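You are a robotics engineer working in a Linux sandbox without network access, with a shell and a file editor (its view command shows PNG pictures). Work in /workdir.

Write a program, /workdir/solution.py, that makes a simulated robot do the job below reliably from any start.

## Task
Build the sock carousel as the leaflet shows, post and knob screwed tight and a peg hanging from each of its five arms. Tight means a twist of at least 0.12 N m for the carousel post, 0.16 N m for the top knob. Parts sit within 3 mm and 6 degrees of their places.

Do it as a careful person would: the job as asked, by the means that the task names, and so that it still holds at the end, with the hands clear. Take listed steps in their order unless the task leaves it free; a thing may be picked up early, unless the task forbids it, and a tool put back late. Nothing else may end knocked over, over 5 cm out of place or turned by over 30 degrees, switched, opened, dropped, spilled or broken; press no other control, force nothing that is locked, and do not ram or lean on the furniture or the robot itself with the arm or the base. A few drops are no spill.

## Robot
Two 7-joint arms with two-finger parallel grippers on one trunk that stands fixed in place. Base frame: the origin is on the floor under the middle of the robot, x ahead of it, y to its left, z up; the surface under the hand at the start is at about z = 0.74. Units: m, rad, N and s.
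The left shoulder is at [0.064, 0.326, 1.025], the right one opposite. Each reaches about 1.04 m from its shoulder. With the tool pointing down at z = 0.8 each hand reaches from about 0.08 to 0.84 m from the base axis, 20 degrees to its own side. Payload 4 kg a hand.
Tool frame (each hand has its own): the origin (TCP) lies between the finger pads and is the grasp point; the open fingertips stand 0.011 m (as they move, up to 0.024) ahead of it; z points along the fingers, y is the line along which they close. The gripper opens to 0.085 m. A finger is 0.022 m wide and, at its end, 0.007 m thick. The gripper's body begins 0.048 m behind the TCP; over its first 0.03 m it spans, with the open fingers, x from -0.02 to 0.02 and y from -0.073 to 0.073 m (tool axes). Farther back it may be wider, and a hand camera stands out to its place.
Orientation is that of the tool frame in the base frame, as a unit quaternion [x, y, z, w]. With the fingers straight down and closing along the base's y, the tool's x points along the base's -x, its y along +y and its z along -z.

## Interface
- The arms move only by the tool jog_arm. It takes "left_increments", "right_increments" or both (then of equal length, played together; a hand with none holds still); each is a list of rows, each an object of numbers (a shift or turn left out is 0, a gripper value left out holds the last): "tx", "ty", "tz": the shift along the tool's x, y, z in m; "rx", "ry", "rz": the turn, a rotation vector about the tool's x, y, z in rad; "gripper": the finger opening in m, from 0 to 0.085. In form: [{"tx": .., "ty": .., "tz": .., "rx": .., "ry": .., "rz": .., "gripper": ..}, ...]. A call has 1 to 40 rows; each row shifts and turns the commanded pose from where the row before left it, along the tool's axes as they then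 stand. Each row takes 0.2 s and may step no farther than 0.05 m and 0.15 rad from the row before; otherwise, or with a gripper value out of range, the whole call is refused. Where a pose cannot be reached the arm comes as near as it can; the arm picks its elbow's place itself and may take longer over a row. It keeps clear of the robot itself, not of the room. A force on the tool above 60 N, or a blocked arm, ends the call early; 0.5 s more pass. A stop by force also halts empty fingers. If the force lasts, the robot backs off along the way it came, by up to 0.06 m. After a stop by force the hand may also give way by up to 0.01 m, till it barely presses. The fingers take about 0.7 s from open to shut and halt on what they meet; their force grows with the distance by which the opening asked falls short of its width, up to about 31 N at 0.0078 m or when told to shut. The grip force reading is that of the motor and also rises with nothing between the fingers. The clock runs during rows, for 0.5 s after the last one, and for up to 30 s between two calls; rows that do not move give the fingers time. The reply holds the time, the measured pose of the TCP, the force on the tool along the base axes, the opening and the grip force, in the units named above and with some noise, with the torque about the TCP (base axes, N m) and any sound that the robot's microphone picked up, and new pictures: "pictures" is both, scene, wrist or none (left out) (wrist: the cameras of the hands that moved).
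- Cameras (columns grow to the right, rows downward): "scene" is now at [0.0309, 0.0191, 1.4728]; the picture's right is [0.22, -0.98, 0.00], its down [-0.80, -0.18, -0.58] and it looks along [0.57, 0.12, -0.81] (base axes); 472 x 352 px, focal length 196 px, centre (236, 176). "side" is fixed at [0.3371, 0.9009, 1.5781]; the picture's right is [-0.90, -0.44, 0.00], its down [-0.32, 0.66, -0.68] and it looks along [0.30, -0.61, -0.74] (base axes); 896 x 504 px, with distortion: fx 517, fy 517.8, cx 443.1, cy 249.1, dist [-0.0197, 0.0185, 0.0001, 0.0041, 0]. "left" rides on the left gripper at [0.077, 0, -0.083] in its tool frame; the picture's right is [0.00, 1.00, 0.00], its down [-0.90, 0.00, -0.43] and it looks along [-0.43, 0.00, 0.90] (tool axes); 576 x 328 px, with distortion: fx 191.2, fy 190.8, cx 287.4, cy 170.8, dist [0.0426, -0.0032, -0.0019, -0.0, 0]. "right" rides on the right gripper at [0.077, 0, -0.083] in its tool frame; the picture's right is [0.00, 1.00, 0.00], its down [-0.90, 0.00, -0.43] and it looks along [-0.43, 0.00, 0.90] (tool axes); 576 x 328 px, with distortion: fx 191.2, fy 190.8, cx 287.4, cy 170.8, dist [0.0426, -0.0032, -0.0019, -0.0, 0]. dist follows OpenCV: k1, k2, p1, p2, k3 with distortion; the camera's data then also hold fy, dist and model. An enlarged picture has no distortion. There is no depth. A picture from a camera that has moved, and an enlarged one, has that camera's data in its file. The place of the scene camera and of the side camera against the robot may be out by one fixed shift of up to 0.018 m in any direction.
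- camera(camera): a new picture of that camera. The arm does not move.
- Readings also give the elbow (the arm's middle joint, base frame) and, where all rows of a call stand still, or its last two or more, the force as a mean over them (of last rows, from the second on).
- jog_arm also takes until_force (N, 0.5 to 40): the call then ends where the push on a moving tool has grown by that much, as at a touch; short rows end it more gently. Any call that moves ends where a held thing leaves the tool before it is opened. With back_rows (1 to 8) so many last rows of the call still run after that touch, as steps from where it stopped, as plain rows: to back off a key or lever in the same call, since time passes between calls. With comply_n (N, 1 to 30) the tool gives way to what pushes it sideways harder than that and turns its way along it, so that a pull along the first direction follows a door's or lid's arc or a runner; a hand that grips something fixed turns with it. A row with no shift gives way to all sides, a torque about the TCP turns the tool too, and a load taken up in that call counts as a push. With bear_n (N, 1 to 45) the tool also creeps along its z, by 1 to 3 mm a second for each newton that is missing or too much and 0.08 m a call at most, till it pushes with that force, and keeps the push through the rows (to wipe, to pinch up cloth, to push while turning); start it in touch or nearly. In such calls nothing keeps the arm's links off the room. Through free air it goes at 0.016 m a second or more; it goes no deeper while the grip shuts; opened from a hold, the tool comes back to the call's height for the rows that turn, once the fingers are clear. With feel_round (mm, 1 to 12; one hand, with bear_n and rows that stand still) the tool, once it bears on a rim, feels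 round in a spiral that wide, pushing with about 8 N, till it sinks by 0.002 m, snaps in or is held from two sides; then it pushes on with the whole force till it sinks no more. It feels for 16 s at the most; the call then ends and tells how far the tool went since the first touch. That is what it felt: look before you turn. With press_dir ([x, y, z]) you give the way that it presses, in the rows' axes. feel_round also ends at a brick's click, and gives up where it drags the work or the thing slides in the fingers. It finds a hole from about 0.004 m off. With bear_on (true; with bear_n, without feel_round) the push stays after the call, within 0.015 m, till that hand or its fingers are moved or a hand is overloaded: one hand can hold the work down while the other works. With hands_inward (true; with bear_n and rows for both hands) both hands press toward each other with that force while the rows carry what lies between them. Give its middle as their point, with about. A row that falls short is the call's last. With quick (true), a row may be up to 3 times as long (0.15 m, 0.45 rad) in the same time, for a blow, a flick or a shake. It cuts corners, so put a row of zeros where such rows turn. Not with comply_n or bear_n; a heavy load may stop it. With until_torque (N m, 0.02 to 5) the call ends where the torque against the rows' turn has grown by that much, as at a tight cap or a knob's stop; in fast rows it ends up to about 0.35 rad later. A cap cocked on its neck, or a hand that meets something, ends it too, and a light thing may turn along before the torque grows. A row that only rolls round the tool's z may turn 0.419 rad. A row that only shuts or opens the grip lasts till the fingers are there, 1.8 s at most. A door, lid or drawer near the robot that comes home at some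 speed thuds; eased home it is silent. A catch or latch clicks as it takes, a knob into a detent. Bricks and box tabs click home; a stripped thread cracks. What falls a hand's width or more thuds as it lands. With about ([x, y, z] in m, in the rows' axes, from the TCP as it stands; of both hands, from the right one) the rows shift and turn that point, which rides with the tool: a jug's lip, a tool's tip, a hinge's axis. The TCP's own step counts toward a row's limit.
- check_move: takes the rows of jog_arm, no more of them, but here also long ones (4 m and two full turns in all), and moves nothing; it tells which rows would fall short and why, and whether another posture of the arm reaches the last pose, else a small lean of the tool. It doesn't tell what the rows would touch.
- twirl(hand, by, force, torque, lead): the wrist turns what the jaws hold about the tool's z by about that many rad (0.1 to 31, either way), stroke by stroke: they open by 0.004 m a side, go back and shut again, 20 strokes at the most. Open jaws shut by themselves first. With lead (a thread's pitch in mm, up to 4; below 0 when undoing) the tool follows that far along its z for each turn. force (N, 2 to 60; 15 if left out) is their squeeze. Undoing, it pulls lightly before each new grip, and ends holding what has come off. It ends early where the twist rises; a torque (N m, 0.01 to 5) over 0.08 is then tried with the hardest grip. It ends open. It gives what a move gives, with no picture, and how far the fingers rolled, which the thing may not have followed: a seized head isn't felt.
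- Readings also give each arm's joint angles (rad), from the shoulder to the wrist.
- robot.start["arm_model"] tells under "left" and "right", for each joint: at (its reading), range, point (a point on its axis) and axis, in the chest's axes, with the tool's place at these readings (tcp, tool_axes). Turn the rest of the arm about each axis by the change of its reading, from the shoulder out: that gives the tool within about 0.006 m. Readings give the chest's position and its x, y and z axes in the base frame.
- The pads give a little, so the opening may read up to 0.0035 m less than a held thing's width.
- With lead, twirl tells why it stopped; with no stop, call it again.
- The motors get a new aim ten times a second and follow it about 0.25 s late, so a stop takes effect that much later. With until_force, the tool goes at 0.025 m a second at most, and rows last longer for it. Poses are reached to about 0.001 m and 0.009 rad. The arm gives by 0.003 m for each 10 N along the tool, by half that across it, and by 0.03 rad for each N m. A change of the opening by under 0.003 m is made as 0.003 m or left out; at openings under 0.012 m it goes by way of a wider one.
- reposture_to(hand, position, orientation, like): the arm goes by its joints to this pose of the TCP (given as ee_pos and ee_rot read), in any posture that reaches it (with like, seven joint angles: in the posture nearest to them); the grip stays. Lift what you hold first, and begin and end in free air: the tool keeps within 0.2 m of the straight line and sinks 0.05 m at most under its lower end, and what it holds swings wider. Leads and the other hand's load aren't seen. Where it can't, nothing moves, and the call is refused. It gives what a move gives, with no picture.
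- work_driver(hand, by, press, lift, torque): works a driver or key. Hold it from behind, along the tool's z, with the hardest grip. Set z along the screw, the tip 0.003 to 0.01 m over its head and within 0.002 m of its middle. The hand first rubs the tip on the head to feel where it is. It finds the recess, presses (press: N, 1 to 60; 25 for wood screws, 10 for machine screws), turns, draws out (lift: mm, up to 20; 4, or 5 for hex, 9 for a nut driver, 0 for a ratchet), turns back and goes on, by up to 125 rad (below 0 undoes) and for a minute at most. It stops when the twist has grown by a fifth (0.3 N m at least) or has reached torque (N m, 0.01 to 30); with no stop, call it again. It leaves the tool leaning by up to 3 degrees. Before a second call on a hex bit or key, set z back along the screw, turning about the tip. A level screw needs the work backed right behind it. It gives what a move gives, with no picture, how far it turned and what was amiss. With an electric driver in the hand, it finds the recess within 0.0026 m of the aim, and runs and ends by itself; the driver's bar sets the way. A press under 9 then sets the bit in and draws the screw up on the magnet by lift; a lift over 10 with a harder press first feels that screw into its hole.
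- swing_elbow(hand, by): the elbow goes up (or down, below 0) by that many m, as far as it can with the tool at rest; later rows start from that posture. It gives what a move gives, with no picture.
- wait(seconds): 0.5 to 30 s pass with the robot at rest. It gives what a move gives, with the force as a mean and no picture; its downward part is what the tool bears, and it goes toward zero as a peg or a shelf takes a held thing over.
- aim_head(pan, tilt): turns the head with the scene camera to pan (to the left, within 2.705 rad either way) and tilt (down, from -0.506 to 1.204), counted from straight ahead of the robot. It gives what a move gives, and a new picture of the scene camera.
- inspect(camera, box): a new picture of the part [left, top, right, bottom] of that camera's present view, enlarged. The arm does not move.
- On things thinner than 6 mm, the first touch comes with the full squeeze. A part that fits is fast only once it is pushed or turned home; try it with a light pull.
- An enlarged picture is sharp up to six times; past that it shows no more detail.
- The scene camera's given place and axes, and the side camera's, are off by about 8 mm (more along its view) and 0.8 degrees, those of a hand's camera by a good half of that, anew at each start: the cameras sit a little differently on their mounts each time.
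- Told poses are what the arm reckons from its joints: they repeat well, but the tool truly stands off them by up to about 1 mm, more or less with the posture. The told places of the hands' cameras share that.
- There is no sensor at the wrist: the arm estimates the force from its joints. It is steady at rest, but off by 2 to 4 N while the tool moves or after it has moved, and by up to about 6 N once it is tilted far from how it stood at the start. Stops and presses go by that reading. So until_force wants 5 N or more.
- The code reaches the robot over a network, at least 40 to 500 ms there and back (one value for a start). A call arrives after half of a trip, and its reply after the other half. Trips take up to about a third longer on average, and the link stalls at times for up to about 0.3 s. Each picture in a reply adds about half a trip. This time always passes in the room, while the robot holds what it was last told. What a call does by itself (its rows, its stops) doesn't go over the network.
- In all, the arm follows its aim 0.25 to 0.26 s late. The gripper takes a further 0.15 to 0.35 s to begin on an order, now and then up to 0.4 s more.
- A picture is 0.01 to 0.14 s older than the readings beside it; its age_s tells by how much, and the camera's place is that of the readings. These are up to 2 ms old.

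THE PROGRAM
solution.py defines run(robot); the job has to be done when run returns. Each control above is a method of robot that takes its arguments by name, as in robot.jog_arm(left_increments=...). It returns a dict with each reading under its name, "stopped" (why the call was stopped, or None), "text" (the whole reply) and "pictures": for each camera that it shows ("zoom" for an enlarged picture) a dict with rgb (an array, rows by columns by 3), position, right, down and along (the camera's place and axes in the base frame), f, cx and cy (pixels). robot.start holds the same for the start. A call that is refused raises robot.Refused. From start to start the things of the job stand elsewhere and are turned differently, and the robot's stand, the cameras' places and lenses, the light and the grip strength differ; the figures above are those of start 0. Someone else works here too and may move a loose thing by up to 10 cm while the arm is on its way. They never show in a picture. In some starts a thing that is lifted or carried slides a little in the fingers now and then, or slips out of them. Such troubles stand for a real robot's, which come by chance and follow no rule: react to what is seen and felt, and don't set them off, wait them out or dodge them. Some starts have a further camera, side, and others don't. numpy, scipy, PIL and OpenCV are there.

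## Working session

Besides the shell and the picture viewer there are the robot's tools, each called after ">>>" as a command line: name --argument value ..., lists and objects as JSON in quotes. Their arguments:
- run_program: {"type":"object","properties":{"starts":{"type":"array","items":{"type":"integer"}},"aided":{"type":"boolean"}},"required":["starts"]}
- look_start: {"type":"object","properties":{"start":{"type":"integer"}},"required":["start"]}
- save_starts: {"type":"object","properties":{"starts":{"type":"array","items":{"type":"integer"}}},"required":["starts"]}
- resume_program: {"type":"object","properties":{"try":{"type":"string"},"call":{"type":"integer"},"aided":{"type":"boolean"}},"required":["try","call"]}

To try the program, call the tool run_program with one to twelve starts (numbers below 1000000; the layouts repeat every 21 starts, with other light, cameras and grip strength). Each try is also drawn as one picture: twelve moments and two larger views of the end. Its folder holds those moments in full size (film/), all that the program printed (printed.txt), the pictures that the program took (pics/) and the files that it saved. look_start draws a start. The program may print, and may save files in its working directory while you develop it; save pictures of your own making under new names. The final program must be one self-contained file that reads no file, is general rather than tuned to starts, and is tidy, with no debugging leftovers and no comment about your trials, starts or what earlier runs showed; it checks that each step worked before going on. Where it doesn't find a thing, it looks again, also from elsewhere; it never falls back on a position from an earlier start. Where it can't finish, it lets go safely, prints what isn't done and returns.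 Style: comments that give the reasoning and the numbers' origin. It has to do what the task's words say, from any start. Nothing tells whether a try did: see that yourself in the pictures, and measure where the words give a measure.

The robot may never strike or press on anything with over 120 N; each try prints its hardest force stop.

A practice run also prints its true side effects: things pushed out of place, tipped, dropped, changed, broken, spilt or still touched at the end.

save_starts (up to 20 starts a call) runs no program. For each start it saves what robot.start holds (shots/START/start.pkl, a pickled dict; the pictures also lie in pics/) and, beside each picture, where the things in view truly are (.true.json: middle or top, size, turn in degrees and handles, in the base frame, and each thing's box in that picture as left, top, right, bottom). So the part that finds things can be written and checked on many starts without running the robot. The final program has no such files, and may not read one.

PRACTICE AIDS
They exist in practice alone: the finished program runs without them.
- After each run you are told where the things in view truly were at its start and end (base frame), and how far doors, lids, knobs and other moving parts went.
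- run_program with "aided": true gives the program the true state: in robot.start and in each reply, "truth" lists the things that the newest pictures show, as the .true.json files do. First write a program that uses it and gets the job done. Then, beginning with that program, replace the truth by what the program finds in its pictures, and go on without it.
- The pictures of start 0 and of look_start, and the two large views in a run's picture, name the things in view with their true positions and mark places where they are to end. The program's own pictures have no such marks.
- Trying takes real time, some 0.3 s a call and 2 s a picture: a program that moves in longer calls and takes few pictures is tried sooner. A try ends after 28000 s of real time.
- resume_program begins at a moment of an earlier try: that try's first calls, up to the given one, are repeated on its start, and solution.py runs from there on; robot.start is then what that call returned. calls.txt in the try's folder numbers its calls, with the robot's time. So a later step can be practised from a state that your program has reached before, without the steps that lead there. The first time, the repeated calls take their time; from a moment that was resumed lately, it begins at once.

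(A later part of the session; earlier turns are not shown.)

>>> run_program --starts '[0,1,2,3,4,5,6,10,11]'

```text
start 0: the program ran to its end; ended at 129 s after 54 calls; force stops 0; side effects: none; picture: runs/010_start0/film.png
truly, at the start (base frame, m): iron foot middle [0.731, 0.127, 0.761], turned 175.0 degrees; carousel hub middle [0.514, 0.289, 0.752], turned 153.0 degrees; carousel arm middle [0.54, 0.028, 0.747], turned -69.0 degrees; hanging peg middle [0.606, -0.048, 0.749], turned -1.0 degrees; carousel arm middle [0.579, 0.443, 0.759], turned 78.0 degrees; hanging peg middle [0.623, -0.286, 0.749], turned -151.0 degrees; carousel arm middle [0.346, 0.133, 0.747], turned -97.0 degrees; hanging peg middle [0.417, -0.207, 0.749], turned -158.0 degrees; carousel arm middle [0.438, 0.526, 0.747], turned 79.0 degrees; hanging peg middle [0.801, -0.059, 0.749], turned -50.0 degrees; carousel arm middle [0.482, 0.181, 0.747], turned 174.0 degrees; hanging peg middle [0.431, 0.01, 0.749], turned -117.0 degrees; locking disc middle [0.43, -0.109, 0.745], turned -2.0 degrees; carousel post middle [0.759, -0.229, 0.755], turned 18.0 degrees; top knob middle [0.317, 0.343, 0.752], turned 46.0 degrees; peg rack middle [0.6, -0.155, 0.771], turned -90.0 degrees
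truly, at the end (base frame, m): iron foot middle [0.731, 0.127, 0.761], turned 175.0 degrees; carousel hub middle [0.514, 0.289, 0.752], turned 153.0 degrees; carousel arm middle [0.54, 0.028, 0.747], turned -69.0 degrees; hanging peg middle [0.606, -0.048, 0.749], turned -1.0 degrees; carousel arm middle [0.579, 0.443, 0.759], turned 78.0 degrees; hanging peg middle [0.623, -0.286, 0.749], turned -151.0 degrees; carousel arm middle [0.346, 0.133, 0.747], turned -97.0 degrees; hanging peg middle [0.417, -0.207, 0.749], turned -158.0 degrees; carousel arm middle [0.438, 0.526, 0.747], turned 79.0 degrees; hanging peg middle [0.801, -0.059, 0.749], turned -50.0 degrees; carousel arm middle [0.482, 0.181, 0.747], turned 174.0 degrees; hanging peg middle [0.431, 0.01, 0.749], turned -117.0 degrees; locking disc middle [0.43, -0.109, 0.745], turned -2.0 degrees; carousel post middle [0.759, -0.229, 0.755], turned 18.0 degrees; top knob middle [0.317, 0.343, 0.752], turned 46.0 degrees; arm rest middle [0.616, 0.423, 0.751], turned -102.0 degrees

start 1: the program ran to its end; ended at 134 s after 59 calls; force stops 0; side effects: none; picture: runs/010_start1/film.png
truly, at the start (base frame, m): iron foot middle [0.608, 0.046, 0.761], turned -91.0 degrees; carousel hub middle [0.661, 0.234, 0.752], turned 50.0 degrees; carousel arm middle [0.72, 0.02, 0.757], turned -92.0 degrees; hanging peg middle [0.372, -0.157, 0.749], turned 19.0 degrees; carousel arm middle [0.481, 0.468, 0.747], turned 144.0 degrees; hanging peg middle [0.496, -0.196, 0.749], turned -2.0 degrees; carousel arm middle [0.477, 0.21, 0.747], turned -167.0 degrees; hanging peg middle [0.591, -0.267, 0.749], turned -17.0 degrees; carousel arm middle [0.78, 0.276, 0.747], turned 93.0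 degrees; hanging peg middle [0.746, -0.297, 0.749], turned -70.0 degrees; carousel arm middle [0.823, 0.061, 0.747], turned -160.0 degrees; hanging peg middle [0.388, 0.011, 0.749], turned 148.0 degrees; locking disc middle [0.569, -0.085, 0.745], turned 14.0 degrees; carousel post middle [0.785, -0.018, 0.755], turned -108.0 degrees; top knob middle [0.758, 0.145, 0.752], turned 4.0 degrees; peg rack middle [0.65, -0.205, 0.771], turned -90.0 degrees
truly, at the end (base frame, m): iron foot middle [0.608, 0.046, 0.761], turned -91.0 degrees; carousel hub middle [0.661, 0.234, 0.752], turned 50.0 degrees; carousel arm middle [0.72, 0.02, 0.757], turned -92.0 degrees; hanging peg middle [0.372, -0.157, 0.749], turned 19.0 degrees; carousel arm middle [0.481, 0.468, 0.747], turned 144.0 degrees; hanging peg middle [0.496, -0.196, 0.749], turned -2.0 degrees; carousel arm middle [0.477, 0.21, 0.747], turned -167.0 degrees; hanging peg middle [0.591, -0.267, 0.749], turned -17.0 degrees; carousel arm middle [0.78, 0.276, 0.747], turned 93.0 degrees; hanging peg middle [0.746, -0.297, 0.749], turned -70.0 degrees; carousel arm middle [0.823, 0.061, 0.747], turned -160.0 degrees; hanging peg middle [0.388, 0.011, 0.749], turned 148.0 degrees; locking disc middle [0.569, -0.085, 0.745], turned 14.0 degrees; carousel post middle [0.785, -0.018, 0.755], turned -108.0 degrees; top knob middle [0.758, 0.145, 0.752], turned 4.0 degrees; arm rest middle [0.64, 0.333, 0.751], turned -90.0 degrees

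start 2: the program ran to its end; ended at 159 s after 60 calls; force stops 0; side effects: none; picture: runs/010_start2/film.png
truly, at the start (base frame, m): iron foot middle [0.511, 0.019, 0.761], turned 92.0 degrees; carousel hub middle [0.546, -0.124, 0.752], turned 118.0 degrees; carousel arm middle [0.588, 0.189, 0.747], turned 33.0 degrees; hanging peg middle [0.665, -0.07, 0.749], turned 133.0 degrees; carousel arm middle [0.736, 0.106, 0.747], turned -89.0 degrees; hanging peg middle [0.774, -0.189, 0.749], turned 117.0 degrees; carousel arm middle [0.411, 0.161, 0.747], turned -144.0 degrees; hanging peg middle [0.807, -0.029, 0.749], turned -154.0 degrees; carousel arm middle [0.628, 0.353, 0.759], turned 102.0 degrees; hanging peg middle [0.485, -0.338, 0.749], turned -110.0 degrees; carousel arm middle [0.668, 0.361, 0.759], turned 102.0 degrees; hanging peg middle [0.382, -0.261, 0.749], turned -167.0 degrees; locking disc middle [0.34, -0.056, 0.745], turned -7.0 degrees; carousel post middle [0.64, 0.022, 0.755], turned -107.0 degrees; top knob middle [0.712, 0.233, 0.752], turned -179.0 degrees; peg rack middle [0.6, -0.255, 0.771], turned -90.0 degrees
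truly, at the end (base frame, m): iron foot middle [0.511, 0.019, 0.761], turned 92.0 degrees; carousel hub middle [0.546, -0.124, 0.752], turned 118.0 degrees; carousel arm middle [0.588, 0.189, 0.747], turned 33.0 degrees; hanging peg middle [0.665, -0.07, 0.749], turned 133.0 degrees; carousel arm middle [0.736, 0.106, 0.747], turned -89.0 degrees; hanging peg middle [0.774, -0.189, 0.749], turned 117.0 degrees; carousel arm middle [0.411, 0.161, 0.747], turned -144.0 degrees; hanging peg middle [0.807, -0.029, 0.749], turned -154.0 degrees; carousel arm middle [0.628, 0.353, 0.759], turned 102.0 degrees; hanging peg middle [0.485, -0.338, 0.749], turned -110.0 degrees; carousel arm middle [0.668, 0.361, 0.759], turned 102.0 degrees; hanging peg middle [0.382, -0.261, 0.749], turned -167.0 degrees; locking disc middle [0.34, -0.056, 0.745], turned -7.0 degrees; carousel post middle [0.64, 0.022, 0.755], turned -107.0 degrees; top knob middle [0.712, 0.233, 0.752], turned -179.0 degrees; peg rack middle [0.6, -0.255, 0.771], turned -90.0 degrees

start 3: the program ran to its end; ended at 141 s after 59 calls; force stops 0; side effects: none; picture: runs/010_start3/film.png
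truly, at the start (base frame, m): iron foot middle [0.509, 0.063, 0.761], turned -173.0 degrees; carousel hub middle [0.345, 0.248, 0.752], turned 116.0 degrees; carousel arm middle [0.514, 0.383, 0.759], turned 85.0 degrees; hanging peg middle [0.873, -0.084, 0.749], turned 161.0 degrees; carousel arm middle [0.555, 0.38, 0.759], turned 85.0 degrees; hanging peg middle [0.36, -0.073, 0.749], turned -120.0 degrees; carousel arm middle [0.399, 0.402, 0.747], turned -137.0 degrees; hanging peg middle [0.49, -0.274, 0.749], turned 27.0 degrees; carousel arm middle [0.637, 0.373, 0.759], turned 85.0 degrees; hanging peg middle [0.463, -0.115, 0.749], turned -82.0 degrees; carousel arm middle [0.781, 0.006, 0.747], turned -71.0 degrees; hanging peg middle [0.804, -0.094, 0.749], turned -89.0 degrees; locking disc middle [0.7, -0.315, 0.745], turned -115.0 degrees; carousel post middle [0.701, 0.121, 0.755], turned -100.0 degrees; top knob middle [0.635, 0.257, 0.752], turned 7.0 degrees; peg rack middle [0.6, -0.205, 0.771], turned -90.0 degrees
truly, at the end (base frame, m): iron foot middle [0.509, 0.063, 0.761], turned -173.0 degrees; carousel hub middle [0.345, 0.248, 0.752], turned 116.0 degrees; carousel arm middle [0.514, 0.383, 0.759], turned 85.0 degrees; hanging peg middle [0.873, -0.084, 0.749], turned 161.0 degrees; carousel arm middle [0.555, 0.38, 0.759], turned 85.0 degrees; hanging peg middle [0.36, -0.073, 0.749], turned -120.0 degrees; carousel arm middle [0.399, 0.402, 0.747], turned -137.0 degrees; hanging peg middle [0.49, -0.274, 0.749], turned 27.0 degrees; carousel arm middle [0.637, 0.373, 0.759], turned 85.0 degrees; hanging peg middle [0.463, -0.115, 0.749], turned -82.0 degrees; carousel arm middle [0.781, 0.006, 0.747], turned -71.0 degrees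; hanging peg middle [0.804, -0.094, 0.749], turned -89.0 degrees; locking disc middle [0.7, -0.315, 0.745], turned -115.0 degrees; carousel post middle [0.701, 0.121, 0.755], turned -100.0 degrees; top knob middle [0.635, 0.257, 0.752], turned 7.0 degrees; arm rest middle [0.595, 0.364, 0.751], turned -95.0 degrees

start 4: the program ran to its end; ended at 163 s after 60 calls; force stops 0; side effects: none; picture: runs/010_start4/film.png
truly, at the start (base frame, m): iron foot middle [0.66, 0.11, 0.761], turned -90.0 degrees; carousel hub middle [0.806, 0.272, 0.752], turned 67.0 degrees; carousel arm middle [0.425, 0.179, 0.747], turned -92.0 degrees; hanging peg middle [0.666, -0.278, 0.749], turned 145.0 degrees; carousel arm middle [0.793, 0.15, 0.747], turned 61.0 degrees; hanging peg middle [0.505, 0.12, 0.749], turned 61.0 degrees; carousel arm middle [0.69, 0.395, 0.759], turned 90.0 degrees; hanging peg middle [0.763, -0.272, 0.749], turned -7.0 degrees; carousel arm middle [0.635, 0.277, 0.747], turned -151.0 degrees; hanging peg middle [0.513, -0.055, 0.749], turned 117.0 degrees; carousel arm middle [0.511, 0.376, 0.747], turned 78.0 degrees; hanging peg middle [0.634, -0.069, 0.749], turned -63.0 degrees; locking disc middle [0.429, 0.029, 0.745], turned 22.0 degrees; carousel post middle [0.854, 0.119, 0.755], turned -87.0 degrees; top knob middle [0.746, 0.473, 0.752], turned -124.0 degrees; arm rest middle [0.69, 0.383, 0.751], turned -90.0 degrees
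truly, at the end (base frame, m): iron foot middle [0.66, 0.11, 0.761], turned -90.0 degrees; carousel hub middle [0.806, 0.272, 0.752], turned 67.0 degrees; carousel arm middle [0.425, 0.179, 0.747], turned -92.0 degrees; hanging peg middle [0.666, -0.278, 0.749], turned 145.0 degrees; carousel arm middle [0.793, 0.15, 0.747], turned 61.0 degrees; hanging peg middle [0.505, 0.12, 0.749], turned 61.0 degrees; carousel arm middle [0.69, 0.395, 0.759], turned 90.0 degrees; hanging peg middle [0.763, -0.272, 0.749], turned -7.0 degrees; carousel arm middle [0.635, 0.277, 0.747], turned -151.0 degrees; hanging peg middle [0.513, -0.055, 0.749], turned 117.0 degrees; carousel arm middle [0.511, 0.376, 0.747], turned 78.0 degrees; hanging peg middle [0.634, -0.069, 0.749], turned -63.0 degrees; locking disc middle [0.429, 0.029, 0.745], turned 22.0 degrees; carousel post middle [0.854, 0.119, 0.755], turned -87.0 degrees; top knob middle [0.746, 0.473, 0.752], turned -124.0 degrees; peg rack middle [0.7, -0.155, 0.771], turned -90.0 degrees

start 5: the program ran to its end; ended at 140 s after 59 calls; force stops 0; side effects: none; picture: runs/010_start5/film.png
truly, at the start (base frame, m): iron foot middle [0.62, 0.006, 0.761], turned -177.0 degrees; carousel hub middle [0.586, 0.164, 0.752], turned -52.0 degrees; carousel arm middle [0.56, 0.37, 0.759], turned 67.0 degrees; hanging peg middle [0.472, -0.27, 0.749], turned -146.0 degrees; carousel arm middle [0.598, 0.354, 0.759], turned 67.0 degrees; hanging peg middle [0.809, -0.182, 0.749], turned 46.0 degrees; carousel arm middle [0.479, 0.054, 0.747], turned -111.0 degrees; hanging peg middle [0.369, -0.133, 0.749], turned 156.0 degrees; carousel arm middle [0.355, 0.208, 0.747], turned -109.0 degrees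; hanging peg middle [0.587, -0.346, 0.749], turned 23.0 degrees; carousel arm middle [0.789, 0.087, 0.747], turned -128.0 degrees; hanging peg middle [0.831, -0.327, 0.749], turned -94.0 degrees; locking disc middle [0.478, -0.095, 0.745], turned -13.0 degrees; carousel post middle [0.595, -0.162, 0.755], turned -55.0 degrees; top knob middle [0.67, 0.224, 0.752], turned 14.0 degrees; peg rack middle [0.65, -0.255, 0.771], turned -90.0 degrees
truly, at the end (base frame, m): iron foot middle [0.62, 0.006, 0.761], turned -177.0 degrees; carousel hub middle [0.586, 0.164, 0.752], turned -52.0 degrees; carousel arm middle [0.56, 0.37, 0.759], turned 67.0 degrees; hanging peg middle [0.472, -0.27, 0.749], turned -146.0 degrees; carousel arm middle [0.598, 0.354, 0.759], turned 67.0 degrees; hanging peg middle [0.809, -0.182, 0.749], turned 46.0 degrees; carousel arm middle [0.479, 0.054, 0.747], turned -111.0 degrees; hanging peg middle [0.369, -0.133, 0.749], turned 156.0 degrees; carousel arm middle [0.355, 0.208, 0.747], turned -109.0 degrees; hanging peg middle [0.587, -0.346, 0.749], turned 23.0 degrees; carousel arm middle [0.789, 0.087, 0.747], turned -128.0 degrees; hanging peg middle [0.831, -0.327, 0.749], turned -94.0 degrees; locking disc middle [0.478, -0.095, 0.745], turned -13.0 degrees; carousel post middle [0.595, -0.162, 0.755], turned -55.0 degrees; top knob middle [0.67, 0.224, 0.752], turned 14.0 degrees; arm rest middle [0.631, 0.327, 0.751], turned -113.0 degrees

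start 6: the program ran to its end; ended at 140 s after 56 calls; force stops 0; side effects: none; picture: runs/010_start6/film.png
truly, at the start (base frame, m): iron foot middle [0.553, 0.145, 0.761], turned -93.0 degrees; carousel hub middle [0.344, 0.398, 0.752], turned -158.0 degrees; carousel arm middle [0.374, 0.257, 0.747], turned 61.0 degrees; hanging peg middle [0.546, -0.232, 0.749], turned -6.0 degrees; carousel arm middle [0.497, 0.309, 0.747], turned -36.0 degrees; hanging peg middle [0.44, -0.155, 0.749], turned 26.0 degrees; carousel arm middle [0.743, 0.274, 0.747], turned -61.0 degrees; hanging peg middle [0.435, -0.012, 0.749], turned -46.0 degrees; carousel arm middle [0.596, 0.312, 0.747], turned -108.0 degrees; hanging peg middle [0.702, -0.203, 0.749], turned 38.0 degrees; carousel arm middle [0.672, 0.445, 0.759], turned 90.0 degrees; hanging peg middle [0.871, 0.009, 0.749], turned -39.0 degrees; locking disc middle [0.391, 0.083, 0.745], turned 35.0 degrees; carousel post middle [0.705, 0.122, 0.755], turned -59.0 degrees; top knob middle [0.761, 0.489, 0.752], turned -19.0 degrees; peg rack middle [0.6, -0.105, 0.771], turned -90.0 degrees
truly, at the end (base frame, m): iron foot middle [0.553, 0.145, 0.761], turned -93.0 degrees; carousel hub middle [0.344, 0.398, 0.752], turned -158.0 degrees; carousel arm middle [0.374, 0.257, 0.747], turned 61.0 degrees; hanging peg middle [0.546, -0.232, 0.749], turned -6.0 degrees; carousel arm middle [0.497, 0.309, 0.747], turned -36.0 degrees; hanging peg middle [0.44, -0.155, 0.749], turned 26.0 degrees; carousel arm middle [0.743, 0.274, 0.747], turned -61.0 degrees; hanging peg middle [0.435, -0.012, 0.749], turned -46.0 degrees; carousel arm middle [0.596, 0.312, 0.747], turned -108.0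 degrees; hanging peg middle [0.702, -0.203, 0.749], turned 38.0 degrees; carousel arm middle [0.672, 0.445, 0.759], turned 90.0 degrees; hanging peg middle [0.871, 0.009, 0.749], turned -39.0 degrees; locking disc middle [0.391, 0.083, 0.745], turned 35.0 degrees; carousel post middle [0.705, 0.122, 0.755], turned -59.0 degrees; top knob middle [0.761, 0.489, 0.752], turned -19.0 degrees; peg rack middle [0.6, -0.105, 0.771], turned -90.0 degrees

start 10: the program ran to its end; ended at 154 s after 59 calls; force stops 0; side effects: none; picture: runs/010_start10/film.png
truly, at the start (base frame, m): iron foot middle [0.66, 0.01, 0.761], turned -90.0 degrees; carousel hub middle [0.636, 0.175, 0.752], turned 97.0 degrees; carousel arm middle [0.598, 0.324, 0.759], turned 98.0 degrees; hanging peg middle [0.508, -0.169, 0.749], turned 175.0 degrees; carousel arm middle [0.376, 0.126, 0.747], turned 21.0 degrees; hanging peg middle [0.514, -0.015, 0.749], turned -153.0 degrees; carousel arm middle [0.679, 0.336, 0.759], turned 98.0 degrees; hanging peg middle [0.805, -0.037, 0.749], turned 87.0 degrees; carousel arm middle [0.498, 0.109, 0.747], turned -90.0 degrees; hanging peg middle [0.582, -0.141, 0.749], turned -18.0 degrees; carousel arm middle [0.766, 0.202, 0.747], turned 137.0 degrees; hanging peg middle [0.762, -0.322, 0.749], turned 67.0 degrees; locking disc middle [0.884, 0.08, 0.745], turned 146.0 degrees; carousel post middle [0.642, -0.099, 0.755], turned -36.0 degrees; top knob middle [0.675, -0.172, 0.752], turned 93.0 degrees; arm rest middle [0.681, 0.324, 0.751], turned -82.0 degrees
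truly, at the end (base frame, m): iron foot middle [0.66, 0.01, 0.761], turned -90.0 degrees; carousel hub middle [0.636, 0.175, 0.752], turned 97.0 degrees; carousel arm middle [0.598, 0.324, 0.759], turned 98.0 degrees; hanging peg middle [0.508, -0.169, 0.749], turned 175.0 degrees; carousel arm middle [0.376, 0.126, 0.747], turned 21.0 degrees; hanging peg middle [0.514, -0.015, 0.749], turned -153.0 degrees; carousel arm middle [0.679, 0.336, 0.759], turned 98.0 degrees; hanging peg middle [0.805, -0.037, 0.749], turned 87.0 degrees; carousel arm middle [0.498, 0.109, 0.747], turned -90.0 degrees; hanging peg middle [0.582, -0.141, 0.749], turned -18.0 degrees; carousel arm middle [0.766, 0.202, 0.747], turned 137.0 degrees; hanging peg middle [0.762, -0.322, 0.749], turned 67.0 degrees; locking disc middle [0.884, 0.08, 0.745], turned 146.0 degrees; carousel post middle [0.642, -0.099, 0.755], turned -36.0 degrees; top knob middle [0.675, -0.172, 0.752], turned 93.0 degrees; arm rest middle [0.681, 0.324, 0.751], turned -82.0 degrees

start 11: the program ran to its end; ended at 133 s after 56 calls; force stops 0; side effects: none; picture: runs/010_start11/film.png
truly, at the start (base frame, m): iron foot middle [0.558, 0.146, 0.761], turned -87.0 degrees; carousel hub middle [0.398, 0.469, 0.752], turned -65.0 degrees; carousel arm middle [0.72, 0.151, 0.747], turned -81.0 degrees; hanging peg middle [0.516, -0.105, 0.78], turned -90.0 degrees; carousel arm middle [0.519, 0.402, 0.759], turned 85.0 degrees; hanging peg middle [0.398, -0.167, 0.749], turned 58.0 degrees; carousel arm middle [0.383, 0.102, 0.747], turned -102.0 degrees; hanging peg middle [0.6, -0.105, 0.78], turned -90.0 degrees; carousel arm middle [0.6, 0.395, 0.759], turned 85.0 degrees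; hanging peg middle [0.408, -0.005, 0.749], turned -104.0 degrees; carousel arm middle [0.641, 0.391, 0.759], turned 85.0 degrees; hanging peg middle [0.542, -0.17, 0.749], turned 73.0 degrees; locking disc middle [0.559, -0.022, 0.745], turned -101.0 degrees; carousel post middle [0.793, -0.029, 0.755], turned 36.0 degrees; top knob middle [0.821, 0.145, 0.752], turned 62.0 degrees; peg rack middle [0.6, -0.105, 0.771], turned -90.0 degrees
truly, at the end (base frame, m): iron foot middle [0.558, 0.146, 0.761], turned -87.0 degrees; carousel hub middle [0.398, 0.469, 0.752], turned -65.0 degrees; carousel arm middle [0.72, 0.151, 0.747], turned -81.0 degrees; hanging peg middle [0.516, -0.105, 0.78], turned -90.0 degrees; carousel arm middle [0.519, 0.402, 0.759], turned 85.0 degrees; hanging peg middle [0.398, -0.167, 0.749], turned 58.0 degrees; carousel arm middle [0.383, 0.102, 0.747], turned -102.0 degrees; hanging peg middle [0.6, -0.105, 0.78], turned -90.0 degrees; carousel arm middle [0.6, 0.395, 0.759], turned 85.0 degrees; hanging peg middle [0.408, -0.005, 0.749], turned -104.0 degrees; carousel arm middle [0.641, 0.391, 0.759], turned 85.0 degrees; hanging peg middle [0.542, -0.17, 0.749], turned 73.0 degrees; locking disc middle [0.559, -0.022, 0.745], turned -101.0 degrees; carousel post middle [0.793, -0.029, 0.755], turned 36.0 degrees; top knob middle [0.821, 0.145, 0.752], turned 62.0 degrees; peg rack middle [0.6, -0.105, 0.771], turned -90.0 degrees
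```

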